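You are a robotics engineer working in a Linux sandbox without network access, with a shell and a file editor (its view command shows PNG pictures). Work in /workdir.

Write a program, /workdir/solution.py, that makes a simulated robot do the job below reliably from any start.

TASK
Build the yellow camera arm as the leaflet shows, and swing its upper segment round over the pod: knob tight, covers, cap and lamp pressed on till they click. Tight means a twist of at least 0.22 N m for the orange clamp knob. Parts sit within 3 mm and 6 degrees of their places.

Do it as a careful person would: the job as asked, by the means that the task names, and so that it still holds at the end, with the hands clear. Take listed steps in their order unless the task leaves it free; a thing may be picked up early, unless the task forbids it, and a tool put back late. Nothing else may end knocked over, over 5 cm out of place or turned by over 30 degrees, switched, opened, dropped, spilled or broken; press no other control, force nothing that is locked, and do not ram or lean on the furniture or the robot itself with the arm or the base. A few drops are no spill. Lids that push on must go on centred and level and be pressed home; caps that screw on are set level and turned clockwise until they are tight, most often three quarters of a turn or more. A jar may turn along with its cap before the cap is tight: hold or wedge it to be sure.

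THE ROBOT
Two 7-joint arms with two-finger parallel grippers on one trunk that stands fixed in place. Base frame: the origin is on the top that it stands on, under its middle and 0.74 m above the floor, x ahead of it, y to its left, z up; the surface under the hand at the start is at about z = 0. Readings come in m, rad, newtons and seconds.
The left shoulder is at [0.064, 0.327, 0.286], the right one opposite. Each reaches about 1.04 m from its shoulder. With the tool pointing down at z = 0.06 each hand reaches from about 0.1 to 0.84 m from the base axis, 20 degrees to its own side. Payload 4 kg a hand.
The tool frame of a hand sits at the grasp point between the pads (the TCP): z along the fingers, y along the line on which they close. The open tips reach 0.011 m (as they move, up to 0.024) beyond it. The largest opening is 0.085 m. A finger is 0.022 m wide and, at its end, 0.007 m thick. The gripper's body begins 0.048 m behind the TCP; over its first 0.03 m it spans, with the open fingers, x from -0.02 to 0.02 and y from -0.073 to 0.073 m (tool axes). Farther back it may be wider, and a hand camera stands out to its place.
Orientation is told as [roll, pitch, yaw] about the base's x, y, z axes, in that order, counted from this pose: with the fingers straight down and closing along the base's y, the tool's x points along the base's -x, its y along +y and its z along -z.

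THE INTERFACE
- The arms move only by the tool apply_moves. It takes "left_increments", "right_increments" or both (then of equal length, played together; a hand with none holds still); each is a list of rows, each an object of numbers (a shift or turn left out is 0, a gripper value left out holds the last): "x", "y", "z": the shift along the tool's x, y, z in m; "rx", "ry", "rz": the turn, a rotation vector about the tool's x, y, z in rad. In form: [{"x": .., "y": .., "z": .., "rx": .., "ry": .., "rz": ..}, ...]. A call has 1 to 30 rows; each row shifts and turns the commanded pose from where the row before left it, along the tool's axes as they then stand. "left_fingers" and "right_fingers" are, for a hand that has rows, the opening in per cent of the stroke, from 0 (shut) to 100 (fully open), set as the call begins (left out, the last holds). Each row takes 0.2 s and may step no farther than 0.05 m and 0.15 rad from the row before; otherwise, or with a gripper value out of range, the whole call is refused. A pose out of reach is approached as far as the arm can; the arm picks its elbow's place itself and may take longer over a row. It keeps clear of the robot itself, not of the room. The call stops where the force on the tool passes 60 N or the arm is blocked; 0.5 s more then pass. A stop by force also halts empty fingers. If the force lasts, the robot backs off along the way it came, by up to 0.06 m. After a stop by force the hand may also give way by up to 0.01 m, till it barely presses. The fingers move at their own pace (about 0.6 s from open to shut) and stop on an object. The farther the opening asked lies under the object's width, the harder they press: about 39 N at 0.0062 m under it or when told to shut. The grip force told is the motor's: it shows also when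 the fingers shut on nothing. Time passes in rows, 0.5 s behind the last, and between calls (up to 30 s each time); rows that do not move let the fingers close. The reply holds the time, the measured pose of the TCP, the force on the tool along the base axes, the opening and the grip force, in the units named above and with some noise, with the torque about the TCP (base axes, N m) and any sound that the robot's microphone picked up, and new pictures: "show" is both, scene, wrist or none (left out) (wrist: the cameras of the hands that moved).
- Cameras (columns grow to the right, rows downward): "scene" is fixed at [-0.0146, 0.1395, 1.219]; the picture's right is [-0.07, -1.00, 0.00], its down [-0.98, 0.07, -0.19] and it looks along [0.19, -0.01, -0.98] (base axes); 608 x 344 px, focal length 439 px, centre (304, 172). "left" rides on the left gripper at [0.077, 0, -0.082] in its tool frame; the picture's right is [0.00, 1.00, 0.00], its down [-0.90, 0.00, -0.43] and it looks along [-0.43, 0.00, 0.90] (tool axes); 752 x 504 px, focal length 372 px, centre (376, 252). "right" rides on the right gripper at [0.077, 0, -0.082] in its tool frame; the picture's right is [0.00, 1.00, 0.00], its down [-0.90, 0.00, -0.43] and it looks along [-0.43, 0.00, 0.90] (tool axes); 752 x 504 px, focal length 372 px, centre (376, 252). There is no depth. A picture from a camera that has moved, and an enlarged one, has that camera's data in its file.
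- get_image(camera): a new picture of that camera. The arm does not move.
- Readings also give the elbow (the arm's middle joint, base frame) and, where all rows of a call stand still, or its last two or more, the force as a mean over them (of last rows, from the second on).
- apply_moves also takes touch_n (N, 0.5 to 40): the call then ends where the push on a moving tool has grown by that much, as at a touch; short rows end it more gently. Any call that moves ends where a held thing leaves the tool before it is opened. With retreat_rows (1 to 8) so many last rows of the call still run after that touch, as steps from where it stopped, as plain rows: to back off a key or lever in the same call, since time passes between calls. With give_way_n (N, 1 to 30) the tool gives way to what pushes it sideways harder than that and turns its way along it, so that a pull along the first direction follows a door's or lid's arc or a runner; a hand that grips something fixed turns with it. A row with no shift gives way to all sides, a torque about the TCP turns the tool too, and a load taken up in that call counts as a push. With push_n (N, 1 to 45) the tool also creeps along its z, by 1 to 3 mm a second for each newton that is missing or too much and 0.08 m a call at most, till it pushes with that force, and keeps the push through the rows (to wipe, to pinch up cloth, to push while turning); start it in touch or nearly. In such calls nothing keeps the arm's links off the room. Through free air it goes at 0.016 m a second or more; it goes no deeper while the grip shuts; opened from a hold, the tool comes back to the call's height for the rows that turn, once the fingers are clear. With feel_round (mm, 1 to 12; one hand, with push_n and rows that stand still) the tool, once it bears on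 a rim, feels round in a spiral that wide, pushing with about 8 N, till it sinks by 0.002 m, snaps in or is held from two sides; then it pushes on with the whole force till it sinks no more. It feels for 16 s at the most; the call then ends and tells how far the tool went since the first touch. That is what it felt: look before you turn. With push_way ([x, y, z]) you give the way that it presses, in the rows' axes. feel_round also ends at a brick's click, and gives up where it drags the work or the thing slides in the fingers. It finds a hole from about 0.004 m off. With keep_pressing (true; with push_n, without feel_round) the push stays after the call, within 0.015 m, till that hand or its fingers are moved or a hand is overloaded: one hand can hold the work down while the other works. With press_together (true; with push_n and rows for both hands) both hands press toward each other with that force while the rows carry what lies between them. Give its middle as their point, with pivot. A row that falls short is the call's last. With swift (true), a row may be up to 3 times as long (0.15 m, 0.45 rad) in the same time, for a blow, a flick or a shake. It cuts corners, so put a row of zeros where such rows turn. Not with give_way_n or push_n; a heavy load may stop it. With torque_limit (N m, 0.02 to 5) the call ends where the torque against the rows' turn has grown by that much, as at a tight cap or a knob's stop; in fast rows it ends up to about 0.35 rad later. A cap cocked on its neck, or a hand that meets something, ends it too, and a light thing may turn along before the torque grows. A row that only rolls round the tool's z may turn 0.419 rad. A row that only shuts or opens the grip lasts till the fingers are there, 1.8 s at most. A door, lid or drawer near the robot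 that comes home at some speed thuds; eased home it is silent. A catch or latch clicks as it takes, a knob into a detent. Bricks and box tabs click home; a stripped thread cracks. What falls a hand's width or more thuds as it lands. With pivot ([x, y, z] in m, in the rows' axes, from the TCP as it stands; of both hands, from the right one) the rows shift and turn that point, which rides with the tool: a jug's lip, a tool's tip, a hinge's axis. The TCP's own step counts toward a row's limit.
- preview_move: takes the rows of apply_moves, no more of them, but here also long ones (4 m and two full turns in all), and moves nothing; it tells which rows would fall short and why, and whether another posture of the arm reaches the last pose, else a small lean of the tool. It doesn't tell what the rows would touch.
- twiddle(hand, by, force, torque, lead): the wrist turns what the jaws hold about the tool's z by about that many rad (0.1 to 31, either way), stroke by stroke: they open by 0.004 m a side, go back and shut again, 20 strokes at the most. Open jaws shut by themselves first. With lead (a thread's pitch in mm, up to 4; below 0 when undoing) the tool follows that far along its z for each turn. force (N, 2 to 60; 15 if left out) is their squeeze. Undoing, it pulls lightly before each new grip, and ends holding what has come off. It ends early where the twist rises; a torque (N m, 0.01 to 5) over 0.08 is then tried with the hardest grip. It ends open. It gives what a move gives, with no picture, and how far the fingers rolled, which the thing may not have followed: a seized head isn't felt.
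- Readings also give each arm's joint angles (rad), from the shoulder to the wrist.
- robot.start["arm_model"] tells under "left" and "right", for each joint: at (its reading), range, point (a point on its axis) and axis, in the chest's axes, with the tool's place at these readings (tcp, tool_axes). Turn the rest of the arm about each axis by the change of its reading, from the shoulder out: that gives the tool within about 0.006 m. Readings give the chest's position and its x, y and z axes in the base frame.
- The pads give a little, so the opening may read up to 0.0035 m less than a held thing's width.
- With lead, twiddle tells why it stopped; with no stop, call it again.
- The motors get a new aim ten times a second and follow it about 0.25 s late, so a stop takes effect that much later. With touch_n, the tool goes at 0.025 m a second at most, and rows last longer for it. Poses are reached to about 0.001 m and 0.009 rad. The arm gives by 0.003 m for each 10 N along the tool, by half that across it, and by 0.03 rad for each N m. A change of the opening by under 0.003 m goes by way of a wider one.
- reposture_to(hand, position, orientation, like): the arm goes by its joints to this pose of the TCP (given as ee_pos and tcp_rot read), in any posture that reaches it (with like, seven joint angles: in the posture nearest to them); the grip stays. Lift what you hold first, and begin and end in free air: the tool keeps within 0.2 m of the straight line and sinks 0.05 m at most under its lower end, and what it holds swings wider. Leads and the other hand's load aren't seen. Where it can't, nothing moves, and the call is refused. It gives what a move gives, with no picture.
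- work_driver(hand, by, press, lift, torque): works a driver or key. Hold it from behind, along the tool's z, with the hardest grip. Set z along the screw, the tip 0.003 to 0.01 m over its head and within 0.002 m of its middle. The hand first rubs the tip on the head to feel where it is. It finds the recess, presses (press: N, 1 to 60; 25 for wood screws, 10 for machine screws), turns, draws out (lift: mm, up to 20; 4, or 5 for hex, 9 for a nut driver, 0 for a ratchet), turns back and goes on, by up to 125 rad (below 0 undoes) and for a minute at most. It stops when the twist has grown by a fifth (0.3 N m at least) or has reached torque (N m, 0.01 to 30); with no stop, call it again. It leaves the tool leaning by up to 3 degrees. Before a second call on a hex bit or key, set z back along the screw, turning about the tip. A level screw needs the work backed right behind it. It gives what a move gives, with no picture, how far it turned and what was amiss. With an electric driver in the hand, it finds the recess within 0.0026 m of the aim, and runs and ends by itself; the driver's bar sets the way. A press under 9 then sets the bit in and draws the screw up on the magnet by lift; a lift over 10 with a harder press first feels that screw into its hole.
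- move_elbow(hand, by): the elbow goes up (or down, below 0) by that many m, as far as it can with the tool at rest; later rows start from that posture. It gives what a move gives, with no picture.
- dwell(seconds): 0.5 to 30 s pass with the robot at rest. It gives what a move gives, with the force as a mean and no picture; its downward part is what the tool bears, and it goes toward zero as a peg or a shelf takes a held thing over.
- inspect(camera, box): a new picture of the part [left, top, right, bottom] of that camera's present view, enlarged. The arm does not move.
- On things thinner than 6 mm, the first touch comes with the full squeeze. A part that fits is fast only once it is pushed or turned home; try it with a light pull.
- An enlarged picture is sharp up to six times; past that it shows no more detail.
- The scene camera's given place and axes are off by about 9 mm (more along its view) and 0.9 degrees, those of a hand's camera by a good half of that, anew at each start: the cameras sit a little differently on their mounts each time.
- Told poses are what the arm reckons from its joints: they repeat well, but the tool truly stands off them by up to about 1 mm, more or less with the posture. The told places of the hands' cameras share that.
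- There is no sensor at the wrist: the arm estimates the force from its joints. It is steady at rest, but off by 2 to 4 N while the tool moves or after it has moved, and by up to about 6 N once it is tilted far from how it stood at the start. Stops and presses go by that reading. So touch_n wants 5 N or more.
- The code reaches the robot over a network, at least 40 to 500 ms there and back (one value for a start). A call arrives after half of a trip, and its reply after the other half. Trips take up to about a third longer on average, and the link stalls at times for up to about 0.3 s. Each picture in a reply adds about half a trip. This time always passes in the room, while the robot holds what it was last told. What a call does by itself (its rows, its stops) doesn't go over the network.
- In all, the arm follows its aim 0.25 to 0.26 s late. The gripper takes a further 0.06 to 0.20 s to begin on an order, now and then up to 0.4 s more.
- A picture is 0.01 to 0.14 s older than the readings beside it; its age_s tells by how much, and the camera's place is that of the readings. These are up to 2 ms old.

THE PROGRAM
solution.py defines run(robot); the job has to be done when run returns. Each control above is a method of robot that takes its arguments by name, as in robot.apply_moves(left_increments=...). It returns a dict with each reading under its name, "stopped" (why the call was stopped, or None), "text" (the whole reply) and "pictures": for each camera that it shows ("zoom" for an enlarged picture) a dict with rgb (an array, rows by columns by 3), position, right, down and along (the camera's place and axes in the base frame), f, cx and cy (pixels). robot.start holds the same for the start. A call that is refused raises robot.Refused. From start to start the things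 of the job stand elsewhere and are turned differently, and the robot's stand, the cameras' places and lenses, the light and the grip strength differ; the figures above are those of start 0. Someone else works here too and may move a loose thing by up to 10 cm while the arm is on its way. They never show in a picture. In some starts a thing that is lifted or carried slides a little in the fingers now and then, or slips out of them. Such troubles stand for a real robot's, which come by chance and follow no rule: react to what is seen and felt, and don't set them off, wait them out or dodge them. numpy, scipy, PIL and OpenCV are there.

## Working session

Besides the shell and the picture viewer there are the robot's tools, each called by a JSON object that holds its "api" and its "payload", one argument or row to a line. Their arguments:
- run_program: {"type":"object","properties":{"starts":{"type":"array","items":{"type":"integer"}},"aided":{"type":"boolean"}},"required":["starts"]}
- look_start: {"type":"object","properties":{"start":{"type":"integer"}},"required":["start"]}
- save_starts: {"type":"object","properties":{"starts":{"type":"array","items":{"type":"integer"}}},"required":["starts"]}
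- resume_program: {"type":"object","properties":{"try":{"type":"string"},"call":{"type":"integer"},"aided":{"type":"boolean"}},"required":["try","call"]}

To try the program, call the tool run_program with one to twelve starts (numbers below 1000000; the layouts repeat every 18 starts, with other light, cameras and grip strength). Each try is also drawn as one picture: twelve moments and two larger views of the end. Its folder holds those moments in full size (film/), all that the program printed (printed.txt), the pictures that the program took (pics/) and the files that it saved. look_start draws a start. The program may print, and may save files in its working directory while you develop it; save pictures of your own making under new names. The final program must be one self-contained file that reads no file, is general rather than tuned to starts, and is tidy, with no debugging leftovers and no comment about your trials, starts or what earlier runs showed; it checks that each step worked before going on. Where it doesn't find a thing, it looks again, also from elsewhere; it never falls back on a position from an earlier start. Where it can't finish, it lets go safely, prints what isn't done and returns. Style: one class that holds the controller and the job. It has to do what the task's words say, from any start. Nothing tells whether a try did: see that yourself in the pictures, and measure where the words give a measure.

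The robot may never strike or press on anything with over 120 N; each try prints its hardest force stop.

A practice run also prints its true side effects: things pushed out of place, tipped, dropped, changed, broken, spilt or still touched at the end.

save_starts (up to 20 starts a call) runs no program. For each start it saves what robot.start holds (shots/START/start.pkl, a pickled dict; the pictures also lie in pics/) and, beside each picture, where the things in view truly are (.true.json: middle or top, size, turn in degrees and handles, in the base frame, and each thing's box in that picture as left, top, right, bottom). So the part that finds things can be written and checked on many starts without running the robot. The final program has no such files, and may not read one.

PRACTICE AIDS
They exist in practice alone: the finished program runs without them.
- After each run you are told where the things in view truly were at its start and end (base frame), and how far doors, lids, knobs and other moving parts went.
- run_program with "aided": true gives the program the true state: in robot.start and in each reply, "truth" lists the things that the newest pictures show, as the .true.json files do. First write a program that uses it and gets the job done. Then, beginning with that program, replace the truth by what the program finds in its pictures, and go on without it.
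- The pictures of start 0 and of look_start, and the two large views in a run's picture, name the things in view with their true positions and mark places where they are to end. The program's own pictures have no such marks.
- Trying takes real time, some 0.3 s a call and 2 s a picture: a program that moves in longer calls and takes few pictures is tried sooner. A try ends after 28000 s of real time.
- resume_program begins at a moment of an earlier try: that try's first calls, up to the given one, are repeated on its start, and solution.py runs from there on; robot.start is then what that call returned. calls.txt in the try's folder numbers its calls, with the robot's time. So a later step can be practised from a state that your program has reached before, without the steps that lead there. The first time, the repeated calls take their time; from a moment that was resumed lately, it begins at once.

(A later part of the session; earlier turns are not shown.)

```bash
cd /workdir/dev; cat src/60_handling*
```

```text
    # ---- Choosing grasps

    @staticmethod
    def bounds(name, pose):
        """The corners of the box round a part."""
        low = np.min([s.at + (*-s.core - s.radius, s.low) for s in SHAPES[name]], 0)
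        high = np.max([s.at + (*s.core + s.radius, s.high) for s in SHAPES[name]], 0)
        return carry(pose, np.stack(np.meshgrid(*zip(low, high)), -1).reshape(-1, 3))

    @staticmethod
    def lowest(name, pose):
        """The height of a part's lowest point."""
        up = pose[2, :3]
        return pose[2, 3] + min(up @ s.at - abs(up[:2]) @ s.core + (s.profile @ (-norm(up[:2]), up[2])).min()
                                for s in SHAPES[name] if not s.hollow)

    def on_side(self, name):
        """Whether this is the yellow arm, lying so that the fingers have to close across both its segments."""
        return name == 'arm' and abs(self.poses[name][2, 1]) > 0.7

    def grasps(self, name, tilt, direct):
        """Tool poses that take a part from where it is, with the pads square to it."""
        pose, spec = self.poses[name], PARTS[name]
        drop = 0.0035 + 0.0075 * (np.cos(tilt) + abs(np.sin(tilt)))
        places = [spec.along] if direct else spec.along + np.unique(np.linspace(-0.7, 0.7, 5) * SHAPES[name][0].core[0])
        upright = pose[2, 2] > 0.7
        middles = (pose @ shift(places, 0, spec.tips if upright else spec.pinch))[:, None, :3, 3]
        deepest = self.lowest(name, pose) + 0.0015
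        rise = drop if upright else np.maximum(deepest + drop - middles[..., 2], 0.008 * (name == 'arm'))
        count = 2 if self.lies(pose) else max(len(spec.turns), 2 - direct)
        turns = turn('z', np.arange(count) * 2 * np.pi / count)
        lines = (pose @ turn('x', self.on_side(name) * np.pi / 2) @ turns)[:, :3, 1]
        frames = turn('z', heading(lines) - np.pi / 2) @ turn('x', np.arcsin(lines[:, 2]))
        slopes = np.arctan((frames[:, :, 2] @ pose[:, 0]) / (frames[:, :, 0] @ pose[:, 0])) if name == 'arm' else 0
        tools = frames @ turn('y', -slopes) @ shift(z=rise) @ DOWN @ turn('y', tilt)
        return (shift(*np.moveaxis(middles, -1, 0)) @ tools @ shift(z=0.011 - fingertip(spec.width))).reshape(-1, 4, 4)

    def skewed(self, tools, yaw, roll, opening, floor):
        """Tool poses turned about the upright and rolled sideways at the TCP, and kept above a floor."""
        level = shift(*tools[:, :3, 3].T) @ turn('z', heading(tools[:, :, 1]))
        tools = level @ turn('z', yaw) @ turn('y', roll) @ inv(level) @ tools
        balls = self.hand_balls(opening)
        bottoms = (carry(tools, balls[:, :3])[..., 2] - balls[:, 3]).min(1)
        return shift(z=np.maximum(floor + 0.0005 - bottoms, 0)) @ tools

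    @staticmethod
    def leans_in_reach(name, hold):
        """The leans at which a part can be set down from this hold, before hand or camera meet the bench."""
        leans = np.array(LEANS.get(name, (0,)) + TIPPING.get(name, ()) + TUMBLES.get(name, ())) * DEG
        leans = np.concatenate([leans, -leans])
        tilts = np.arctan2(hold[0, 2], -hold[2, 2]) + leans
        return leans[(tilts < 62 * DEG) & (tilts > -53 * DEG)]

    def hold_cost(self, name, hold, direct):
        """A hold is barred where the part meets the palm, and poor where it can't be set down nearly upright."""
        balls = self.load_balls(name, hold)[:, None]
        if np.any(norm(balls[..., :3] - HAND_BALLS[:, :3], axis=-1) < balls[..., 3] + HAND_BALLS[:, 3]):
            return np.inf
        lean = 0 if direct else min(abs(self.leans_in_reach(name, hold)), default=np.inf)
        return lean * (10 if name in TUMBLES else 1)

    def rate(self, arm, ways, width, skip):
        """Postures along ways (rows of poses that begin in the tightest place), and what each way costs."""
        q, slack = self.inverse(arm, ways.reshape(-1, 4, 4))
        q, slack = q.reshape(*ways.shape[:2], 7), slack.reshape(ways.shape[:2]).min(1)
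        costs = np.full(len(ways), np.inf)
        usable = (slack > 0.06) & (abs(np.diff(q, axis=1)).max((1, 2)) < 1.2)
        if usable.any():
            clear = self.clearance(arm, q[usable].reshape(-1, 7), width, skip=skip, ahead=True)
            clear = clear.reshape(-1, ways.shape[1])
            tight = np.clip(1 - clear[:, 1:].min(1) / 0.009, 0, None)
            strain = np.maximum(0.22 - slack[usable], 0)
            costs[usable] = np.where(clear.min(1) > -0.0003, 6 * tight ** 2 + 8 * strain, np.inf)
        return q, costs + 0.05 * norm(q[:, -1] - arm.q, axis=1) + 4 * np.maximum(q[:, 0, 0] - 1.6, 0) + 0.3 * arm.parked

    @staticmethod
    def cheapest(options):
        return min((option for option in options if option.cost < np.inf), key=lambda option: option.cost, default=None)

    @staticmethod
    def pick_ways(tools):
        """For each grasp the poses back along the fingers to where the hand looks, and the one that lifts."""
        back = tools[:, None] @ shift(z=[0, -0.008, -0.03, -0.075])
        return np.concatenate([back, shift(z=0.06) @ tools[:, None]], 1)

    def best_place(self, arm, name, hold):
        """The cheapest way down to a part's place; it ends above and aside, where the camera sees past the part."""
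        spec, options = PARTS[name], []
        tools = shift(z=spec.drop) @ self.poses[spec.base] @ spec.place @ spec.turns @ inv(hold)
        away = self.poses['rig'][:3, 0] if name == 'arm' else tools[:, :3, 0] * (1, 1, 0)
        square = abs(hold[1, 2]) < 0.2 and (name != 'knob' or hold[2, 2] < -0.98)
        ends = ((-0.08, 0.035), (0.08, 0.035), (0, 0.035)) if name == 'arm' else ((-0.02, 0.035), (-0.02, 0.075))
        for aside, high in ends:
            heights = np.array([0, 0, 0.5, 1, 1]) * (spec.entry - spec.drop) + (0, 0.008, 0.004, 0.01, high)
            ways = shift(z=heights) @ tools[:, None]
            ways[:, -1, :3, 3] += aside * away
            q, costs = self.rate(arm, ways, spec.width + 0.008, {name})
            shut = self.clearance(arm, q[:, 0], spec.width, None, {name}, ahead=True)
            room = self.clearance(arm, q[:, -1], spec.width, self.load_balls(name, hold), {name}, ahead=True)
            usable = (shut > -0.0015) & (room > 0.004) & square
            costs += 3 * (1 + tools[:, 2, 2]) + np.where(usable, len(options), np.inf)
            options.append(Record(cost=costs.min(), way=ways[costs.argmin()], q=q[costs.argmin()]))
            if options[-1].cost < 1 + len(options):
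                break
        return min(options, key=lambda option: option.cost)

    def plan(self, name, direct, skew=(0, 0)):
        """The cheapest way for a hand to take a part: `direct` to its place, or to set it down in a better way.

        The more tries have failed, the more the choice is left to chance, so that they are not just repeated.
        """
        pose, width, options = self.poses[name], PARTS[name].width + 0.01 * self.on_side(name), []
        opening = min(width / np.cos(skew[0]) + 0.022 * abs(np.tan(skew[0])) + 0.014, FULLY_OPEN)
        for tilt in TILTS[:3 if name == 'arm' else 8 - direct]:
            tools = self.grasps(name, tilt, direct)
            holds = inv(tools) @ pose
            ways = self.pick_ways(self.skewed(tools, *skew, opening, self.lowest(name, pose)))
            offsets = carry(inv(holds), np.zeros(3))[:, 0, 0] - PARTS[name].along
            drags = 1.2 * offsets * (name == 'arm') * (abs(offsets) > 0.02)
            ways[:, -1, :2, 3] += np.outer(drags, pose[:2, 0])
            drawbacks = 2 * np.arccos(np.clip(-tools[:, 2, 2], -1, 1)) + 30 * abs(offsets)
            if name != 'arm':
                drawbacks += [self.hold_cost(name, hold, direct) for hold in holds]
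            for arm in self.arms:
                q, costs = self.rate(arm, ways, opening, {name})
                costs += drawbacks + self.random.uniform(0, max(0, len(self.failures) - 1), len(costs))
                for i in np.argsort(costs)[:1 if len(ways) > 2 else 2]:
                    if costs[i] < min([np.inf] + [option.cost for option in options]):
                        cost = costs[i] + (self.best_place(arm, name, holds[i]).cost if direct else 0)
                        options.append(Record(arm=arm, way=ways[i], q=q[i], cost=cost, hold=holds[i], opening=opening,
                                              direct=direct, drag=drags[i]))
        return self.cheapest(options)

    def free_spot(self, arm):
        """A way to set the held part down on the mat, if possible such that it can be taken to its place next.

        An overturned yellow arm is let go on its edge, from where it tips a quarter turn towards upright.
        """
        name, count = arm.held, 6000
        if name == 'arm':
            roll = np.arctan2(-arm.hold[2, 1], -arm.hold[2, 2])
            rests = turn('x', [roll - np.clip(roll, -53 * DEG, 53 * DEG)])
        else:
            leans = [*self.leans_in_reach(name, arm.hold)] or [0]
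            rests = turn('y', leans) @ turn('z', np.pi / 2 - heading(arm.hold[1]))
        rests = [shift(z=-self.lowest(name, rest)) @ rest for rest in rests]
        spots = self.poses['rig'] @ shift(*self.random.uniform(*MAT, (count, 2)).T)
        poses = spots @ turn('z', self.random.uniform(-np.pi, np.pi, count)) @ self.random.choice(rests, count)
        balls = self.load_balls(name, np.eye(4))
        centres = carry(poses, balls[:, :3])
        room = (self.thing_distance(arm, centres, (), True) - balls[:, 3]).min(1)
        spots = carry(inv(self.poses['rig']), centres)[..., :2]
        on_mat = np.all((spots > MAT[0] + balls[:, 3:]) & (spots < MAT[1] - balls[:, 3:]), (1, 2))
        room = np.minimum(room, 0.04) * on_mat
        poses = poses[np.argsort(-room, kind='stable')[:min(900, np.sum(room > 0.015))]]
        opening = max(PARTS[name].width, arm.width) + 0.014
        ways = self.pick_ways(self.skewed(poses @ inv(arm.hold), 0, 0, opening, 0))
        q, costs = self.rate(arm, ways, opening, ())
        costs += 200 * ((ways[:, 0] @ arm.hold)[:, 2, 3] - poses[:, 2, 3])
        costs += 3 * (1 + ways[:, 0, 2, 2]) + 10 * np.arccos(np.clip(poses[:, 2, 2], -1, 1)) * (name in TUMBLES)
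        options = []
        for i in np.argsort(costs + self.random.uniform(0, 2, len(costs)))[:min(200, np.sum(costs < np.inf))]:
            self.poses[name] = poses[i]
            onward = self.plan(name, True) or self.plan(name, False)
            detour = 0 if onward and onward.direct else 20 + 8 * bool(onward and onward.arm is arm)
            options.append(Record(way=ways[i], q=q[i], cost=costs[i] + (onward.cost + detour if onward else 60)))
            if len(options) > 15 and min(option.cost for option in options) < 20:
                break
        self.poses.pop(name, None)
        return self.cheapest(options)

    # ---- Handling parts

    @staticmethod
    def abreast(arm, pose):
        """A pose raised or lowered to the tool's present height."""
        return shift(z=arm.pose[2, 3] - pose[2, 3]) @ pose

    def set_fingers(self, arm, opening):
        return self.play(arm, [np.zeros(6)], opening=opening)

    def confirm(self, view, name, spread):
        """Corrects the pose of a loose part from a close view, and returns the correction."""
        found = self.refit(view, name, self.poses[name], spread)
        if found.support < 0.33:
            raise self.failure(name, 'is not where it was seen')
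        sunk = max(0, -self.lowest(name, found.pose))
        sight = view.pose[:3, 3] - self.bounds(name, found.pose).mean(0)
        move = shift(*sight * sunk / sight[2]) @ found.move
        self.poses[name] = move @ self.poses[name]
        return move

    def examine(self, name):
        """Finds a loose part, looks closely if it lies or may have fallen, and returns the doubt about its pose."""
        if name in self.loose:
            self.search(name)
        if name not in self.poses:
            raise RuntimeError(f'the {name} is not in sight')
        if self.askew(name):
            self.look_over(self.best_sightings()[name].middle, 0.42 if name == 'arm' else 0.24)
        if self.askew(name):
            return ARM_ASKEW if name == 'arm' else PART_ASKEW
        corners = self.bounds(name, self.poses[name])
        tumbled = name in TUMBLES and name in self.last_seen and not self.at_place(name)
        view = None
        if tumbled or self.lies(self.poses[name]) or self.at_place(name):
            view = self.view_at(corners.mean(0), 0.24, corners + 0.3 * (corners - corners.mean(0)))
        if view and self.at_place(name):
            self.confirm(view, name, (0.002, 0.002, 0.003, 0, 0, 0.03 * PARTS[name].oblong))
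        if view and tumbled:
            self.poses[name] = self.likeliest_rest(view, name, self.poses[name])
        if not self.lies(self.poses[name]):
            return 0.003, 0.003, 0, 0, 0, 0.03 * PARTS[name].oblong
        if not view:
            return 0.003, 0.003, 0.003, 0, 0.06, 0.05
        self.confirm(view, name, (0.003, 0.003, 0.003, 0, 0.06, 0.05))
        return 0.001, 0.001, 0.003, 0, 0.06, 0.02

    def fetch(self, name, spread):
        """Takes a loose part; returns the arm, which notes how often it may try the part's place.

        Where the yellow arm can't be gripped in its middle, it is not lifted but drawn along the bench.
        """
        spec = PARTS[name]
        plan = self.plan(name, True) or next(filter(None, (self.plan(name, False, skew) for skew in SKEWS)), None)
        if plan is None:
            raise self.failure(name, 'is out of reach')
        arm = plan.arm
        self.set_fingers(arm, plan.opening)
        self.travel(arm, plan.q[3])
        tool = self.confirm(self.look(arm, self.bounds(name, self.poses[name])), name, spread) @ plan.way[0]
        self.glide(arm, tool @ shift(z=-0.02))
        self.glide(arm, tool, pace=0.006, touch_n=8)
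        if norm(arm.pose[:3, 3] - tool[:3, 3]) < 0.004:
            self.set_fingers(arm, spec.shut_to)
        if arm.grip < 1 or not spec.width - 0.004 < arm.width < plan.opening - 0.01:
            self.set_fingers(arm, plan.opening)
            self.glide(arm, plan.way[3], pace=0.02)
            raise self.failure(name, 'was missed')
        arm.held, arm.hold = name, inv(arm.pose) @ tool @ plan.hold
        arm.hold[1, 3] -= carry(arm.hold, np.array([spec.along, 0, spec.pinch]))[0, 1]
        arm.tries, self.heard = 2 * plan.direct, ''
        self.forget(name)
        if plan.drag:
            self.glide(arm, shift(z=0.002) @ self.abreast(arm, plan.way[-1]), pace=0.005, touch_n=15)
            self.let_go(arm, shift(z=0.06) @ arm.pose)
            self.lose(name)
            return None
        self.glide(arm, shift(z=0.06) @ arm.pose, pace=0.02)
        return arm

    def check_hold(self, arm, view):
        """Measures how the held part sits in the fingers; returns how far that is from what was thought."""
        pose, pads = arm.pose @ arm.hold, arm.pose @ shift(z=0.012)
        spread, wide = (0.0015, 0.0007, 0.001, 0.004, 0.03, 0.004), (0.005, 0.0007, 0.005, 0, 0.15, 0)
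        found = self.follow_up(view, arm.held, pose, spread, wide, pads)
        if found.support > 0.35:
            arm.hold = inv(arm.pose) @ found.pose
        return norm(self.bounds(arm.held, arm.pose @ arm.hold) - self.bounds(arm.held, pose), axis=1).max()

    def let_go(self, arm, *way):
        """Opens the fingers and draws the hand back through these poses; the part is taken to stay as it is."""
        name, arm.held = arm.held, None
        self.poses[name] = arm.pose @ arm.hold
        self.set_fingers(arm, max(PARTS[name].width, arm.width) + 0.01)
        self.glide(arm, *way, pace=0.015)

    def set_down(self, arm):
        """Puts the held part on a free spot of the mat."""
        name = arm.held
        self.check_hold(arm, self.look(arm, self.bounds(name, arm.pose @ arm.hold)))
        spot = self.free_spot(arm)
        if spot is None:
            raise RuntimeError(f'there is no spot to set the {name} down')
        self.travel(arm, spot.q[-1])
        self.glide(arm, shift(z=0.015) @ spot.way[0], pace=0.02)
        self.glide(arm, shift(z=-0.002) @ spot.way[0], pace=0.003, touch_n=6)
        self.let_go(arm, spot.way[3 if name == 'arm' else 4])
        self.lose(name)

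    def push(self, arm, force, **options):
        return self.play(arm, [np.zeros(6)] * 8, push_n=force, push_way=(-arm.pose[2, :3]).tolist(), **options)

    def seat(self, arm, tool):
        """Lowers the held part till the tool has this pose, by feel if need be; returns the height that is left.

        Each new touch starts from where the last one left the hand, so the part slides down a chamfer. The
        yellow arm is held far from its bore and would bind on the post, unless its elbow end is kept up.
        """
        name, spec = arm.held, PARTS[arm.held]
        entry, aim = spec.entry - spec.drop, tool
        for first in (True, False, False, False):
            bore = aim @ arm.hold @ shift(BORE)
            aim = bore @ turn('y', 1.1 * DEG * (name == 'arm')) @ inv(bore) @ aim
            if first:
                self.glide(arm, self.abreast(arm, aim), shift(z=entry + 0.006) @ aim, pace=0.015)
            self.glide(arm, self.abreast(arm, aim), shift(z=0 if spec.drop else -0.003) @ aim, pace=0.003, touch_n=10)
            gap = (arm.pose @ inv(tool) @ bore)[2, 3] - bore[2, 3] if name == 'arm' else arm.pose[2, 3] - tool[2, 3]
            if gap < spec.proud + 0.002:
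                return gap
            aim = shift(z=-gap) @ arm.pose
        if name != 'arm':
            self.push(arm, 15, feel_round=3)
            gap = arm.pose[2, 3] - tool[2, 3]
        return gap

    def click_home(self, arm):
        """Pushes harder and harder till the click is heard; a held part that doesn't give is felt into its place."""
        for force in (13, 17, 22, 28):
            if 'snap' not in self.heard:
                self.push(arm, force, **({'feel_round': 3} if arm.held and force > 20 else {}))
        return 'snap' in self.heard

    def press(self, name, goal):
        """Presses a part that stands proud of its place home with the fingertips; returns the hand."""
        spec, top = PARTS[name], PRESS_SPOTS[name]
        tilts, yaws = (grid.ravel() for grid in np.meshgrid(TILTS[:3], np.arange(0, 360, 30) * DEG))
        spots = goal @ shift(top[0], 0, top[1] + 0.011 * abs(np.sin(tilts)))
        tools = spots @ turn('z', yaws) @ DOWN @ turn('y', tilts) @ shift(z=-fingertip(top[2]))
        ways = shift(z=np.array([0.003, 0.012, spec.entry + 0.01, spec.entry + 0.04])) @ tools[:, None]
        options = []
        for arm in self.arms:
            q, costs = self.rate(arm, ways, top[2], {name, 'lower', 'upper'})
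            costs += 5 * abs(tilts)
            options.append(Record(arm=arm, cost=costs.min(), way=ways[costs.argmin()], q=q[costs.argmin()]))
        plan = self.cheapest(options)
        if plan is None:
            raise RuntimeError(f'no hand can press on the {name}')
        arm = plan.arm
        self.travel(arm, plan.q[-1])
        self.set_fingers(arm, top[2])
        self.glide(arm, shift(z=self.poses[name][2, 3] - goal[2, 3]) @ plan.way[1], pace=0.01)
        self.glide(arm, shift(z=-0.006) @ plan.way[0], pace=0.003, touch_n=10)
        clicked = name not in CLICKING or self.click_home(arm)
        for force in (20, 35):
            if name not in CLICKING and arm.pose[2, 3] > plan.way[0][2, 3] - 0.001:
                self.push(arm, force)
        self.glide(arm, plan.way[-1], pace=0.015)
        self.set_fingers(arm, spec.width + 0.01)
        if not clicked:
            raise self.failure(name, 'did not click')
        return arm

    def put(self, arm):
        """Takes the held part over its place, measures both there, and puts it in."""
        name, spec = arm.held, PARTS[arm.held]
        for _ in range(3):
            place = self.best_place(arm, name, arm.hold)
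            if place.cost == np.inf:
                raise RuntimeError(f'the {name} sits badly in the fingers')
            self.travel(arm, place.q[-1])
            goal = shift(z=-spec.drop) @ place.way[0] @ arm.hold
            mouth = shift(*carry(goal, np.array([BORE * (name == 'arm'), 0, spec.entry]))[0])
            points = np.vstack([self.bounds(name, arm.pose @ arm.hold), self.bounds(name, goal), mouth[:3, 3]])
            view = self.look(arm, points)
            if self.check_hold(arm, view) < 0.006:
                break
        before = self.poses[spec.base]
        spread, wide = (0.002, 0.002, 0.0007, 0, 0, 0.003), (0.005, 0.005, 0, 0, 0, 0.015)
        base = self.follow_up(view, spec.base, before, spread, wide, mouth, 0.09)
        if base.support > 0.4:
            self.poses[spec.base], goal = base.pose, base.pose @ inv(before) @ goal
        gap = self.seat(arm, shift(z=spec.drop) @ goal @ inv(arm.hold))
        above = shift(z=place.way[-1, 2, 3] - arm.pose[2, 3]) @ arm.pose
        if gap > (0.04 if name == 'arm' else spec.proud + 0.003):
            self.glide(arm, above, pace=0.01)
            raise RuntimeError(f'the {name} did not go in')
        home = self.click_home(arm) if name in CLICKING else gap < spec.proud + 0.003
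        if name == 'knob':
            self.poses[name], arm.held = arm.pose @ arm.hold, None
            self.tighten(arm, goal, spec.proud)
        else:
            self.let_go(arm, above, place.way[-1])
        self.check_place(arm if home else self.press(name, goal), name, goal)

    def check_place(self, arm, name, goal):
        """Makes sure that a part sits in its place; looks from elsewhere if the hand that put it there can't tell.

        Where no hand has felt it go in, the picture has to be more convincing.
        """
        corners = self.bounds(name, goal)
        self.poses[name] = goal
        for distance in (0, 0.17, 0.24)[arm is None:]:
            view = self.view_at(corners.mean(0), distance, corners) if distance else self.look(arm, corners)
            found = view and self.refit(view, name, goal, (0.001, 0.001, 0.003, 0, 0, 0.01 * PARTS[name].oblong))
            if found and found.support > (0.42 if arm else 0.55) and abs(found.step[2]) < 0.004:
                self.poses[name] = shift(z=-found.step[2]) @ found.pose
                return
        raise self.failure(name, 'does not show in its place')

    def tighten(self, arm, goal, height):
        """Screws the knob down from this height in strokes, where the hand has room to turn, till it bears the twist.

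        Where it binds long before the end of its thread, it is gripped level anew and tried again.
        """
        name = 'knob'
        grip = shift(*goal[:3, 3]) @ shift(z=PARTS[name].tips + fingertip(PARTS[name].width))
        tool = grip @ turn('z', heading(arm.pose[:, 0])) @ DOWN
        self.set_fingers(arm, 0.056)
        rolls = np.arange(-60, 61) / 10
        q, slack = self.inverse(arm, tool @ turn('z', rolls))
        barred = np.nonzero((slack < 0.1) | (self.clearance(arm, q, arm.width, skip={name}) < 0.003))[0]
        first, last = rolls[max([0, *barred[barred < 60] + 1])], rolls[min([120, *barred[barred > 60] - 1])]
        stroke = np.clip(last - first - 0.6, 0.5, 2.4)
        first, roll, turned, stops = (first + last - stroke) / 2, 0.0, 0.0, 0
        for _ in range(int(90 / stroke)):
            lifted = shift(z=max(0.001, height - turned * PITCH / (2 * np.pi))) @ tool
            self.glide(arm, *lifted @ turn('z', np.linspace(roll, first, 3)[1:]))
            reply = self.call('twiddle', hand=arm.side, by=float(stroke), force=20, torque=0.32, lead=PITCH / MM)
            roll, turned = first + stroke, turned + reply.get('fingers rolled', 0)
            stops = stops + 1 if reply['stopped'] else 0
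            if stops >= (1 if turned > 25 else 4):
                break
        self.set_fingers(arm, 0.056)
        self.glide(arm, shift(z=0.06) @ arm.pose, pace=0.015)
        if 'torque' not in str(reply['stopped']):
            raise self.failure(name, 'did not get tight')
```

```bash
cd /workdir/dev; cat src/70_job*
```

```text
    # ---- The job

    def leave_in_place(self, name):
        """Presses or screws home a part that has dropped into its place; returns False if it has to come out again."""
        if not self.at_place(name):
            return False
        *aside, height = (self.poses[name] - self.place_of(name))[:3, 3]
        goal, arm = shift(*aside) @ self.place_of(name), None
        if name == 'knob' and (plan := self.plan(name, True)):
            arm = plan.arm
            self.set_fingers(arm, 0.056)
            self.travel(arm, plan.q[3])
            self.glide(arm, plan.way[0], pace=0.01)
            self.tighten(arm, goal, height)
        elif name in PRESS_SPOTS and len(self.failures) % 2 == 0:
            arm = self.press(name, goal)
        elif name in (*PRESS_SPOTS, 'knob') or height > 0.003:
            return False
        self.forget(name)
        self.check_place(arm, name, goal)
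        return True

    def mount(self, name):
        """One try at getting a part into its place, or else into a better pose; returns whether it is in."""
        arm = next((arm for arm in self.arms if arm.held), None)
        if arm is None:
            spread = self.examine(name)
            if self.leave_in_place(name):
                return True
            arm = self.fetch(name, spread)
            if arm is None:
                return False
        if not arm.tries:
            self.set_down(arm)
            return False
        arm.tries -= 1
        self.put(arm)
        return True

    def swing_way(self):
        """Poses of the upper segment on to its detent, and then about the post till the head is over the pod."""
        upper, post = self.poses['upper'], shift(*self.poses['rig'][:3, 3])
        angle = (heading(upper[:, 0]) - heading(post[:, 3] - upper[:, 3]) + 1) % (2 * np.pi) - 1
        swung = upper @ turn('z', SWING - angle)
        head, pod = (inv(post) @ pose for pose in (swung @ PARTS['sleeve'].place, self.poses['pod']))
        back = (heading(pod[:, 3]) - heading(head[:, 3]) + np.pi) % (2 * np.pi) - np.pi
        arc = upper @ turn('z', np.linspace(0, SWING - angle, 25))
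        return np.array([*arc, post @ turn('z', back) @ inv(post) @ swung]), angle, back

    def swing_plan(self):
        """The cheapest hold on the free end of the upper segment, for its whole way or else for half of it."""
        way, options = self.swing_way()[0], []
        grips = np.array([shift(x, 0, 0.0405 + 0.011 * (np.cos(tilt) + abs(np.sin(tilt))))
                          @ turn('z', yaw) @ DOWN @ turn('y', tilt) @ shift(z=-0.011)
                          for x, yaw, tilt in itertools.product((0.1, 0.07), (0, np.pi), TILTS[:5])])
        for arm, last in itertools.product(self.arms, (26, 13)):
            ways, up = way[:last:4] @ grips[:, None], shift(z=0.06)
            ways = np.concatenate([ways[:, :1], up @ ways[:, :1], ways[:, 1:], up @ ways[:, -1:]], 1)
            q, costs = self.rate(arm, ways, 0.056, {'upper'})
            costs += 6 * (1 + grips[:, 2, 2]) - 20 * grips[:, 0, 3] - 0.3 * last
            best = costs.argmin()
            options.append(Record(arm=arm, last=last, cost=costs[best], q=q[best], grip=grips[best]))
        return self.cheapest(options)

    def swing(self):
        """Returns whether a look shows the upper segment over the pod, and swings it there if not.

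        Once the knob clamps the yellow arm, it is moved only if it is clearly off.
        """
        plan, upper = self.swing_plan(), self.poses['upper']
        if plan is None:
            raise RuntimeError('no hand can get at the upper segment')
        arm = plan.arm
        self.set_fingers(arm, 0.056)
        self.travel(arm, plan.q[1])
        found = self.refit(self.look(arm, self.bounds('upper', upper)), 'upper', upper, (0.003, 0.003, 0, 0, 0, 0.03))
        self.poses['upper'] = found.pose
        way, angle, back = self.swing_way()
        self.poses['lower'] = found.pose @ turn('z', -angle)
        for name, spec in PARTS.items():
            if spec.base != 'rig' and name not in self.loose:
                self.poses[name] = self.place_of(name)
        if found.support < 0.4:
            raise RuntimeError('the upper segment is not where it was thought to be')
        if angle > SWING - 1.5 * DEG and abs(back) < (0.4 if 'knob' in self.to_do else 0.9) * DEG:
            return True
        self.glide(arm, way[0] @ plan.grip, pace=0.015)
        self.set_fingers(arm, 0.036)
        self.glide(arm, *way[1:plan.last][::1 if angle < SWING - 10 * DEG else 8] @ plan.grip)
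        self.poses['upper'] = way[plan.last - 1]
        self.set_fingers(arm, 0.056)
        self.glide(arm, shift(z=0.06) @ arm.pose, pace=0.02)
        return False

    def persist(self, tries, step, *arguments):
        """Runs a step till it tells that it is done, anew after each trouble; returns whether it got done."""
        for _ in range(tries):
            try:
                if step(*arguments):
                    return True
            except self.troubles as trouble:
                print(f'Trouble: {trouble}.')
                self.troubled = True
        return False

    def build(self):
        """Takes the leaflet's steps in their order, for as long as each works.

        A fall of the yellow arm may knock the pod out of its seat, and trouble with a part on the clamped arm may
        turn it away from the pod; so these are seen to again.
        """
        while self.to_do:
            name, self.failures, self.heard, self.troubled = self.to_do[0], [], '', False
            if not (self.persist(8, self.swing) if name == 'swing' else self.persist(14, self.mount, name)):
                return
            if self.to_do.pop(0) == 'arm':
                self.poses['lower'] = self.poses['upper'] = self.poses.pop('arm')
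                self.to_do[:0] = ['pod'] if 'arm' in self.fallen else []
            if self.troubled and 'knob' not in self.to_do:
                self.persist(3, self.swing)

    def stand_back(self):
        """Sets down what a hand still holds, and takes both hands away from the work."""
        for arm in self.arms:
            if arm.held:
                self.set_down(arm)
        for arm in self.arms:
            if 'rig' in self.poses and not arm.parked:
                self.park(arm)
        return True

    def run(self):
        if self.persist(3, self.survey):
            self.build()
        self.persist(3, self.stand_back)
        print(f'Not done: {", ".join(dict.fromkeys(self.to_do))}.' if self.to_do else 'The camera arm is built.')
```

```bash
cd /workdir/dev; cat src/50_finding*
```

```text
    # ---- Finding things

    @functools.cache
    def template(self, name, lean):
        """The edges of a resting thing from above, at the level where most of them lie."""
        shape, rest = SHAPES[name], turn('y', lean * DEG)
        rest = shift(*-self.bounds(name, rest).mean(0)[:2], -self.lowest(name, rest)) @ rest
        edges = self.edges_from(np.array([0, 0, 0.3]), [(shape, rest)], 0.0015)
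        near = np.exp(-((edges[:, 2] - edges[:, 2:3]) / 0.007) ** 2)
        best = np.argmax(near.sum(1) * (0.02 + edges[:, 2]) ** 0.3)
        reach = norm(edges[:, :2], axis=1).max()
        turned = lean % 180 or shape[0].core.any()
        yaws = np.arange(0, 180 if name in ('short', 'long') else 360, 7.5 if turned else 360) * DEG
        values = -near[best] / near[best].sum() * np.exp(2j * heading(edges[:, 3:]))
        return Record(points=edges[:, :2] @ (1, 1j), values=values, level=edges[best, 2], rest=rest, reach=reach,
                      cell=np.clip(reach / 20, 0.0017, 0.007), yaws=yaws)

    def candidates(self, view, name, lean=0, count=3, deck=None):
        """The poses in which the edges and the colour of a thing, at rest on the bench or a deck, suit a view best."""
        template, floor = self.template(name, lean), self.top_of(deck)
        colour = self.painted(view, self.colour_of(name, template.rest))
        cell, eye, level = template.cell, view.pose[:3, 3], floor + template.level
        spots = self.on_level(view, np.argwhere(colour[::3, ::3])[:, ::-1] * 3, level)
        near = norm(spots - eye, axis=1) < 1.7 * eye[2]
        spots = spots[near & self.in_sight(view, spots) & self.over(deck, spots), :2]
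        if len(spots) < 4:
            return []
        low = spots.min(0) - 2 * template.reach
        size = [next_fast_len(int(span / cell)) for span in spots.max(0) + 2 * template.reach - low]
        grid = np.meshgrid(*(first + cell * np.arange(cells) for first, cells in zip(low, size)))
        points = np.dstack(np.broadcast_arrays(*grid, level))
        pixels, shown = self.pixels(view, points).astype('f4'), self.in_sight(view, points, 6)
        sharp = cv2.GaussianBlur(view.image, (0, 0), max(0.3, 0.4 * cell * view.f / (eye[2] - level)))
        flat, colour, mat, fresh = (cv2.remap(image, pixels, None, cv2.INTER_LINEAR)
                                    for image in (sharp, colour, self.painted(view, 'mat'), view.fresh))
        span = int(2 * template.reach / cell)
        weight = np.minimum(cv2.blur(colour * shown, (span, span)) / 0.04, 1)
        weight *= (1 + cv2.blur(mat, (2 * span, 2 * span))) * self.over(deck, points)
        field = fft2(self.edge_field(flat, 0.8) * shown * fresh)
        scores = []
        for yaw in template.yaws:
            spots, mask = template.points * np.exp(1j * yaw) / cell, np.zeros(size[::-1], 'c8')
            np.add.at(mask, (np.round(spots.imag).astype(int) % size[1], np.round(spots.real).astype(int) % size[0]),
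                      template.values * np.exp(2j * yaw))
            scores.append(ifft2(field * fft2(mask).conj()).real * weight)
        scores, found = np.array(scores), []
        while len(found) < count and scores.max() > 0.25:
            k, v, u = np.unravel_index(scores.argmax(), scores.shape)
            found.append(shift(*points[v, u, :2], floor) @ turn('z', template.yaws[k]) @ template.rest)
            rows, columns = (slice(max(index - span // 3, 0), index + span // 3) for index in (v, u))
            scores[np.cos(template.yaws - template.yaws[k]) > -0.5, rows, columns] = 0
        return found

    def outline(self, view, name, pose):
        """The pixels that a thing covers, and the share of its edges that is in sight."""
        eye = carry(inv(pose), view.pose[:3, 3])[0]
        points = carry(pose, np.vstack([self.contours(s, eye, 0.004)[:, :3] for s in SHAPES[name] if not s.hollow]))
        mask = np.zeros(view.rgb.shape[:2], np.uint8)
        cv2.fillConvexPoly(mask, cv2.convexHull(np.round(self.pixels(view, points)).astype(np.int32)), 1)
        return mask, self.in_sight(view, points).mean()

    def frame_of(self, name, pose):
        """A level frame in the middle of a thing, with x along its length."""
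        length = pose[:, 2 if self.lies(pose) and name != 'arm' else 0]
        return shift(*self.bounds(name, pose).mean(0)) @ turn('z', heading(length))

    @staticmethod
    def lies(pose):
        return int(abs(pose[2, 2]) < 0.7)

    @staticmethod
    def colour_of(name, pose):
        """The pod is as white as the washer but for its lid."""
        return 'washer' if name == 'pod' and pose[2, 2] < 0.7 else name

    def top_of(self, deck):
        """The height of the plate, of a segment of the yellow arm, or of the bench."""
        return self.poses[deck][2, 3] + SHAPES[deck][0].high if deck else 0.0

    def over(self, deck, points):
        if deck is None:
            return True
        s = SHAPES[deck][0]
        local = carry(inv(self.poses[deck]), points) - s.at
        return norm(np.maximum(abs(local[..., :2]) - s.core, 0), axis=-1) < s.radius

    def floor_under(self, point):
        tops = [self.top_of(deck) for deck in DECKS if deck in self.poses and self.over(deck, point)]
        return max([0.0] + [top for top in tops if top < point[2] + 0.005])

    def grounded(self, view, name, pose):
        """A pose shifted along the line of sight till the thing touches the floor under it."""
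        middle, eye = self.bounds(name, pose).mean(0), view.pose[:3, 3]
        rise = self.floor_under(middle) - self.lowest(name, pose)
        return shift(*(eye - middle) * rise / (eye[2] - middle[2])) @ pose

    def sighting(self, view, name, pose, depth=0):
        """Fits a thing that rests near this pose, and scores it by its edges, its colour and what is round it.

        A ring or washer on its edge mirrors the bench but for its rim, and can only be made out on the bare mat.
        """
        middle = self.bounds(name, pose).mean(0)
        pose = pose if depth else self.grounded(view, name, pose)
        floor = round(self.lowest(name, pose), 2)
        spread, turned = 0.002 + 0.002 * (name == 'arm'), self.lies(pose) or SHAPES[name][0].core.any()
        found = self.fit(view, [(SHAPES[name], pose)], self.frame_of(name, pose),
                         (spread, spread, depth or 0.002 * self.lies(pose), 0, 0, 0.04 * turned),
                         self.others(name, middle) if depth else ())
        pose = found.move @ pose
        mask, shown = self.outline(view, name, pose)
        around = cv2.dilate(mask, np.ones((9, 9), np.uint8)) - mask
        paint, edgewise = self.colour_of(name, pose), name in DISCS and self.lies(pose)
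        colour = min(1, cv2.mean(self.painted(view, paint), mask)[0] / COLOURS[paint].share / (0.2 if edgewise else 1))
        ground = cv2.mean(self.painted(view, 'arm' if floor > 0.05 else 'mat'), around)[0]
        ground = ground * (floor <= 0) if edgewise else 0.5 + 0.5 * max(ground, 0.5 * (floor > 0))
        return Record(name=name, pose=pose, middle=self.bounds(name, pose).mean(0), askew=False,
                      score=found.support * colour * shown * ground)

    def others(self, name, point):
        """The shapes and poses of the other things near a point."""
        poses = {**self.poses, **{arm.held: arm.pose @ arm.hold for arm in self.arms if arm.held}}
        return [(SHAPES[other], pose) for other, pose in poses.items()
                if other != name and norm(pose[:3, 3] - point) < 0.3]

    def refit(self, view, name, pose, spread, frame=None, within=1.0):
        """Fits one thing to a view; all the others near it only hide it."""
        frame = self.frame_of(name, pose) if frame is None else frame
        found = self.fit(view, [(SHAPES[name], pose)], frame, spread, self.others(name, frame[:3, 3]), within)
        found.pose = found.move @ pose
        return found

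    def follow_up(self, view, name, pose, spread, wide, frame, within=1.0):
        """Fits a thing near where it was; if that is poor, a `wide` search tells whether it has been shifted."""
        found = self.refit(view, name, pose, spread, frame, within)
        if found.support > 0.55:
            return found
        rough = self.refit(view, name, pose, wide, frame, within)
        farther = self.refit(view, name, rough.pose, 1.3 * np.array(spread), frame, within)
        return farther if farther.support > found.support + 0.08 else found

    def likeliest_rest(self, view, name, pose):
        """Of all the ways in which a part may rest where it was seen, the one that explains the most edges."""
        middle = self.bounds(name, pose).mean(0)
        spot = shift(*middle[:2], self.floor_under(middle)) @ turn('z', heading(pose[:, 0]))
        poses = [spot @ turn('z', yaw * DEG) @ self.template(name, lean).rest
                 for lean in (0, *TUMBLES[name]) for yaw in range(0, 360, 24 if lean % 180 else 360)]
        yaw_doubts = [0.12 * self.lies(each) + 0.03 * PARTS[name].oblong for each in poses]
        fits = [self.refit(view, name, each, (0.004, 0.004, 0.001, 0, 0, yaw)) for each, yaw in zip(poses, yaw_doubts)]
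        return max(fits, key=lambda found: found.count * (found.support - 0.35)).pose

    def unexplained(self, view, name):
        """A view without the edges of all known things but one."""
        known = np.zeros(view.fresh.shape, 'f4')
        for other in self.poses.keys() - {name}:
            points = self.edges_from(view.pose[:3, 3], [(SHAPES[other], self.poses[other])], 0.002)[:, :3]
            columns, rows = np.round(self.pixels(view, points[self.in_sight(view, points)])).astype(int).T
            known[rows, columns] = 1
        known = cv2.dilate(known, cv2.getStructuringElement(cv2.MORPH_ELLIPSE, (7, 7)))
        return Record(**{**vars(view), 'fresh': 1 - known})

    def place_of(self, name):
        return self.poses[PARTS[name].base] @ PARTS[name].place

    def at_place(self, name):
        """Whether a part stands upright in the mouth of its place, at whatever depth."""
        offset = (self.poses[name] - self.place_of(name))[:3, 3]
        return self.poses[name][2, 2] > 0.99 and norm(offset[:2]) < 0.005 and -0.005 < offset[2] < PARTS[name].entry

    def yellow_patch(self, view):
        """The pixels of the largest yellow patch in a view, if it is larger than a drawing on the leaflet."""
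        yellow = cv2.morphologyEx(self.painted(view, 'arm').astype(np.uint8), cv2.MORPH_OPEN, np.ones((5, 5), np.uint8))
        yellow = cv2.morphologyEx(yellow, cv2.MORPH_CLOSE, np.ones((11, 11), np.uint8))
        _, labels, figures, _ = cv2.connectedComponentsWithStats(yellow)
        areas = figures[:, cv2.CC_STAT_AREA] * (np.arange(len(figures)) > 0)
        return (labels == areas.argmax()) & (areas.max() > (0.07 * view.f / view.pose[2, 3]) ** 2)

    def outline_fits(self, view, patch):
        """Poses of the yellow arm, tried from all sides, in which it covers a patch and little else, best first."""
        spots, eye = self.on_level(view, np.argwhere(patch)[::7, ::-1], 0.04), view.pose[:3, 3]
        along = np.linalg.svd(spots - spots.mean(0), full_matrices=False)[2][0]
        sight, nearness = spots.mean(0) - eye, 0.26 / np.ptp(spots @ along)
        grid = np.dstack(np.meshgrid(*(np.arange(0, count, 2) for count in patch.shape[::-1])))
        weights = self.in_sight(view, self.on_level(view, grid, 0.04)) * (1 - 2 * patch[::2, ::2].astype('f4'))
        rims = [self.contours(s, np.ones(3), 0.006)[:, :3] for s in SHAPES['arm'] if not s.hollow]
        centred = shift(*-self.bounds('arm', np.eye(4)).mean(0))

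        def pose_at(step, yaw, pitch, roll):
            middle = eye + sight * (np.clip(nearness * np.cos(pitch), 0.7, 1) + 0.06 * step[2])
            frame = shift(*middle) @ turn('z', heading(along) + yaw) @ turn('y', pitch)
            return frame @ motion(step * (0.012, 0.012, 0, 0.3, 0.2, 0.1)) @ turn('x', roll) @ centred

        def misfit(*where):
            pose, covered = pose_at(*where), np.zeros(weights.shape, np.uint8)
            for rim in rims:
                hull = cv2.convexHull(np.int32(8 * self.pixels(view, carry(pose, rim))))
                cv2.fillConvexPoly(covered, hull, 1, shift=4)
            return np.sum(weights * covered)

        fits = []
        for start in itertools.product((0, np.pi), (0, 35 * DEG, -35 * DEG), np.arange(0, 360, 30) * DEG):
            step = np.zeros(6)
            for size in (1, 0.5):
                options = dict(initial_simplex=step + size * np.eye(7, 6), maxfev=200)
                step = minimize(misfit, step, start, 'Nelder-Mead', options=options).x
            fits.append((misfit(step, *start), pose_at(step, *start)))
        return [pose for _, pose in sorted(fits, key=lambda fit: fit[0])]

    def fallen_arm(self, view):
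        """Sightings of the yellow arm in any pose at all: it may lie overturned and lean on other things."""
        patch, seen = self.yellow_patch(view), []
        for pose in self.outline_fits(view, patch)[:16] if patch.any() else ():
            for share in (1, 1, 0.5):
                found = self.refit(view, 'arm', pose, share * ARM_ASKEW)
                pose = found.pose
            mask, shown = self.outline(view, 'arm', pose)
            seen.append(Record(name='arm', pose=pose, middle=self.bounds('arm', pose).mean(0), askew=True,
                               score=0.85 * found.support * shown * mask[patch].mean()))
        return seen

    def askew_sighting(self, view, name, pose):
        """A sighting in none of the usual rests, which counts for a little less."""
        seen = self.sighting(view, name, pose, 0.001)
        seen.askew, seen.score = True, 0.9 * seen.score
        return seen

    def hung_up(self, view, name):
        """Sightings of a part that hangs askew in the mouth of its place, or lies across it."""
        seen, half = [], shift(z=min(self.bounds(name, np.eye(4)).mean(0)[2], 0.022))
        tilts = [turn('z', way * DEG) @ turn('y', lean * DEG) @ turn('z', -way * DEG)
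                 for lean, step in ((22, 60), (55, 30))[:1 + (name == 'pod')] for way in range(0, 360, step)]
        for height, tilt in itertools.product(np.arange(0.003, PARTS[name].entry + 0.003, 0.01), tilts):
            pose = shift(z=height) @ self.place_of(name) @ half @ tilt @ inv(half)
            for share in (1, 0.5):
                pose = self.refit(view, name, pose, share * PART_ASKEW).pose
            seen.append(self.askew_sighting(view, name, pose))
        return seen

    def propped_up(self, view, name, middle):
        """Sightings of a part near a point that leans on something, at any angle."""
        centred, step = shift(*-self.bounds(name, np.eye(4)).mean(0)), 22.5 * DEG
        poses = [shift(*middle) @ turn('z', way) @ turn('y', lean) @ turn('z', spin) @ centred
                 for lean in step * np.arange(1, 5 if name in DISCS else 8)
                 for way in np.arange(0, 2 * np.pi, step / np.sin(lean))
                 for spin in ((0, np.pi / 2) if PARTS[name].oblong else (0,))]
        fits = [self.refit(view, name, self.grounded(view, name, pose), (0.007, 0.007, 0, 0, 0, 0)) for pose in poses]
        for kept, share in ((16, 1), (8, 1), (3, 0.5)):
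            fits = sorted(fits, key=lambda found: -found.support)[:kept]
            fits = [self.refit(view, name, found.pose, share * PART_ASKEW) for found in fits]
        return [self.askew_sighting(view, name, found.pose) for found in fits]

    def hunt(self, view, name):
        """Sightings of a part that may have fallen: anyhow and anywhere within reach, or into its place."""
        masked, spec, likeliest = self.unexplained(view, name), PARTS[name], []
        seen = [self.sighting(masked, name, pose) for deck in (None, *self.poses.keys() & DECKS[1:])
                for lean in LEANS.get(name, (0,)) + TUMBLES.get(name, ())
                for pose in self.candidates(masked, name, lean, 2 if deck else 5, deck)]
        seen = [each for each in seen if self.thing_distance(self.arms[0], each.middle, self.loose, True) > 0
                and carry(inv(self.poses['rig']), each.middle)[0, 0] < 0.2]
        for each in sorted(seen, key=lambda sighting: -sighting.score):
            if len(likeliest) < 3 and all(norm(each.middle - other.middle) > 0.025 for other in likeliest):
                likeliest.append(each)
        if name in TUMBLES:
            seen += [self.sighting(masked, name, self.likeliest_rest(masked, name, each.pose)) for each in likeliest]
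        seen += [self.sighting(view, name, shift(z=height) @ self.place_of(name), 0.002)
                 for height in np.arange(spec.proud, spec.entry, 0.008)]
        unclear = all(each.score < 0.6 for each in seen)
        if unclear:
            seen += self.fallen_arm(view) if name == 'arm' else self.hung_up(view, name)
        if name != 'arm' and (unclear or len(self.failures) > 1):
            seen += [each for rough in likeliest for each in self.propped_up(view, name, rough.middle)]
        for each in seen:
            each.score *= 0.75 ** sum(each.score < 0.6 and norm(each.middle - spot) < 0.025 for spot in self.failures)
        return seen

    def best_sightings(self):
        """For each loose thing its best sighting, where no better one of another thing has that spot."""
        best = {}
        for each in sorted(self.sightings, key=lambda sighting: -sighting.score):
            if each.name not in best and all(norm((each.middle - other.middle)[:2]) > 0.025 for other in best.values()):
                best[each.name] = each
        return best

    def askew(self, name):
        """Whether a thing was seen in none of its usual rests."""
        return name in self.loose and self.best_sightings()[name].askew

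    def forget(self, name):
        """Drops what was seen of a thing, and of anything on its spot."""
        middle = self.bounds(name, self.poses.pop(name)).mean(0)
        self.sightings = [each for each in self.sightings
                          if each.name != name and norm((each.middle - middle)[:2]) > 0.025]
        self.last_seen[name] = middle
        self.loose.discard(name)

    def lose(self, name):
        self.forget(name)
        self.loose.add(name)

    def failure(self, name, what):
        """Loses a part, marks the spot as doubtful, and returns the error that tells why."""
        self.lose(name)
        self.failures.append(self.last_seen[name])
        return RuntimeError(f'the {name} {what}')

    def notice(self, view):
        """Notes the loose things that a view shows."""
        seen = [self.sighting(view, name, pose) for name in sorted(self.loose - self.last_seen.keys())
                for lean in LEANS.get(name, (0,)) for pose in self.candidates(view, name, lean)]
        seen = [each for each in seen if each.score > 0.38]
        for name in sorted(self.loose & self.last_seen.keys()):
            seen += [each for each in self.hunt(view, name) if each.score > 0.3]
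        self.sightings += seen
        self.poses = {name: pose for name, pose in self.poses.items() if name not in self.loose}
        self.poses.update({name: each.pose for name, each in self.best_sightings().items()})
        seen = [each for each in seen if each.name in self.poses]
        self.chart(view, [each for each in seen if norm((each.pose - self.poses[each.name])[:3, 3]) < 0.015])

    def chart(self, view, known):
        """Maps the bare mat behind the plate; from the first unknown thing backwards all counts as taken."""
        bare = self.painted(view, 'mat')
        for each in known:
            bare = np.maximum(bare, cv2.dilate(self.outline(view, each.name, each.pose)[0], np.ones((9, 9), np.uint8)))
        cells = carry(self.poses['rig'], REAR)
        shown = cv2.remap(bare, self.pixels(view, cells).astype('f4'), None, cv2.INTER_LINEAR)
        self.bare |= (shown > 0.5) & self.in_sight(view, cells)
        taken = cv2.morphologyEx((~self.bare).astype(np.uint8), cv2.MORPH_OPEN, np.ones((3, 3), np.uint8))
        self.clutter = CELL * (cv2.distanceTransform(1 - np.maximum.accumulate(taken), cv2.DIST_L2, 5) - 0.5)

    def view_at(self, point, distance, points=None):
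        """Takes whichever empty hand suits best over a point and returns what it sees, if any gets there."""
        yaws = np.arange(0, 360, 30) * DEG + self.random.uniform(0, 0.5)
        yaws, leans = np.meshgrid(yaws, np.array([0, -14, -28, 15]) * DEG)
        cameras = shift(*point) @ turn('z', yaws.ravel()) @ DOWN @ turn('x', leans.ravel() + 0.1) @ shift(z=-distance)
        sight = np.array([(*carry(LENS, np.array([0, 0, z]))[0], 0.03) for z in np.arange(0.12, distance - 0.12, 0.05)])
        options = []
        for arm in self.arms:
            q, slack = self.inverse(arm, cameras @ turn('x', -0.1) @ inv(LENS))
            usable = (slack > 0.1) & (self.clearance(arm, q, FULLY_OPEN, ahead=True) > 0.03) & (arm.held is None)
            blocked = np.clip(0.04 - self.clearance(arm, q, arm.width, sight.reshape(-1, 4)), 0, 0.05)
            costs = 0.4 * norm(q - arm.q, axis=1) + 3 * abs(leans.ravel() + 0.1) + 60 * blocked
            options += [(cost, arm, posture) for cost, posture in zip(costs[usable], q[usable])]
        if not options:
            return None
        _, arm, q = min(options, key=lambda option: option[0])
        self.travel(arm, q)
        if arm.width < FULLY_OPEN - 0.005:
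            self.set_fingers(arm, FULLY_OPEN)
        return self.look(arm, points)

    def spot_rig(self, view):
        """Looks for the rig in one view and notes it if it shows clearly."""
        for pose in self.candidates(view, 'rig'):
            found = self.fit(view, [(SHAPES['rig'], pose)], pose @ shift(-0.05, -0.1), (0.004, 0.004, 0, 0, 0, 0.03))
            if found.support > 0.65 and found.count > 300:
                self.poses['rig'] = found.move @ pose
                return True
        return False

    def find_rig(self):
        """Calibrates the cameras and finds the rig, turning the hands about where they are if need be."""
        for arm in self.arms:
            arm.first_view = self.view_of(arm, self.robot.start['pictures'][arm.side])
            self.calibrate(arm, arm.first_view)
        if any(self.spot_rig(arm.first_view) for arm in self.arms):
            return
        for roll in (0, 1.5, -1.5):
            for arm in self.arms:
                self.go(arm, self.tucked(arm.q[0], roll))
                view = self.look(arm)
                self.calibrate(arm, view)
                if self.spot_rig(view):
                    return
        raise RuntimeError('the base plate is not in sight')

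    def look_over(self, spot, distance=0.42):
        """Looks down on a spot, and notes what is there."""
        view = self.view_at(spot, distance)
        if view is not None:
            self.notice(view)

    def search(self, name):
        """Looks about till a loose thing shows clearly, beginning round the spot where it was last."""
        spots, near = carry(self.poses['rig'], SURVEY), self.last_seen.get(name)
        if near is not None:
            spots = np.array([near * (1, 1, 0), *spots[np.argsort(norm(spots - near, axis=1))]])
        for count, spot in enumerate([*spots, *spots + self.random.uniform(-0.12, 0.12, spots.shape) * (1, 1, 0)]):
            best = self.best_sightings().get(name)
            if best and best.score > (0.55 if count < 2 else 0.45 if count < 6 else 0.3):
                return
            self.look_over(spot)

    def survey(self):
        """Finds the rig, then the parts and whatever else stands on the bench."""
        self.find_rig()
        for arm in self.arms:
            self.notice(arm.first_view)
        for spot in carry(self.poses['rig'], SURVEY):
            self.look_over(spot)
        for name in PARTS:
            self.search(name)
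        return True
```

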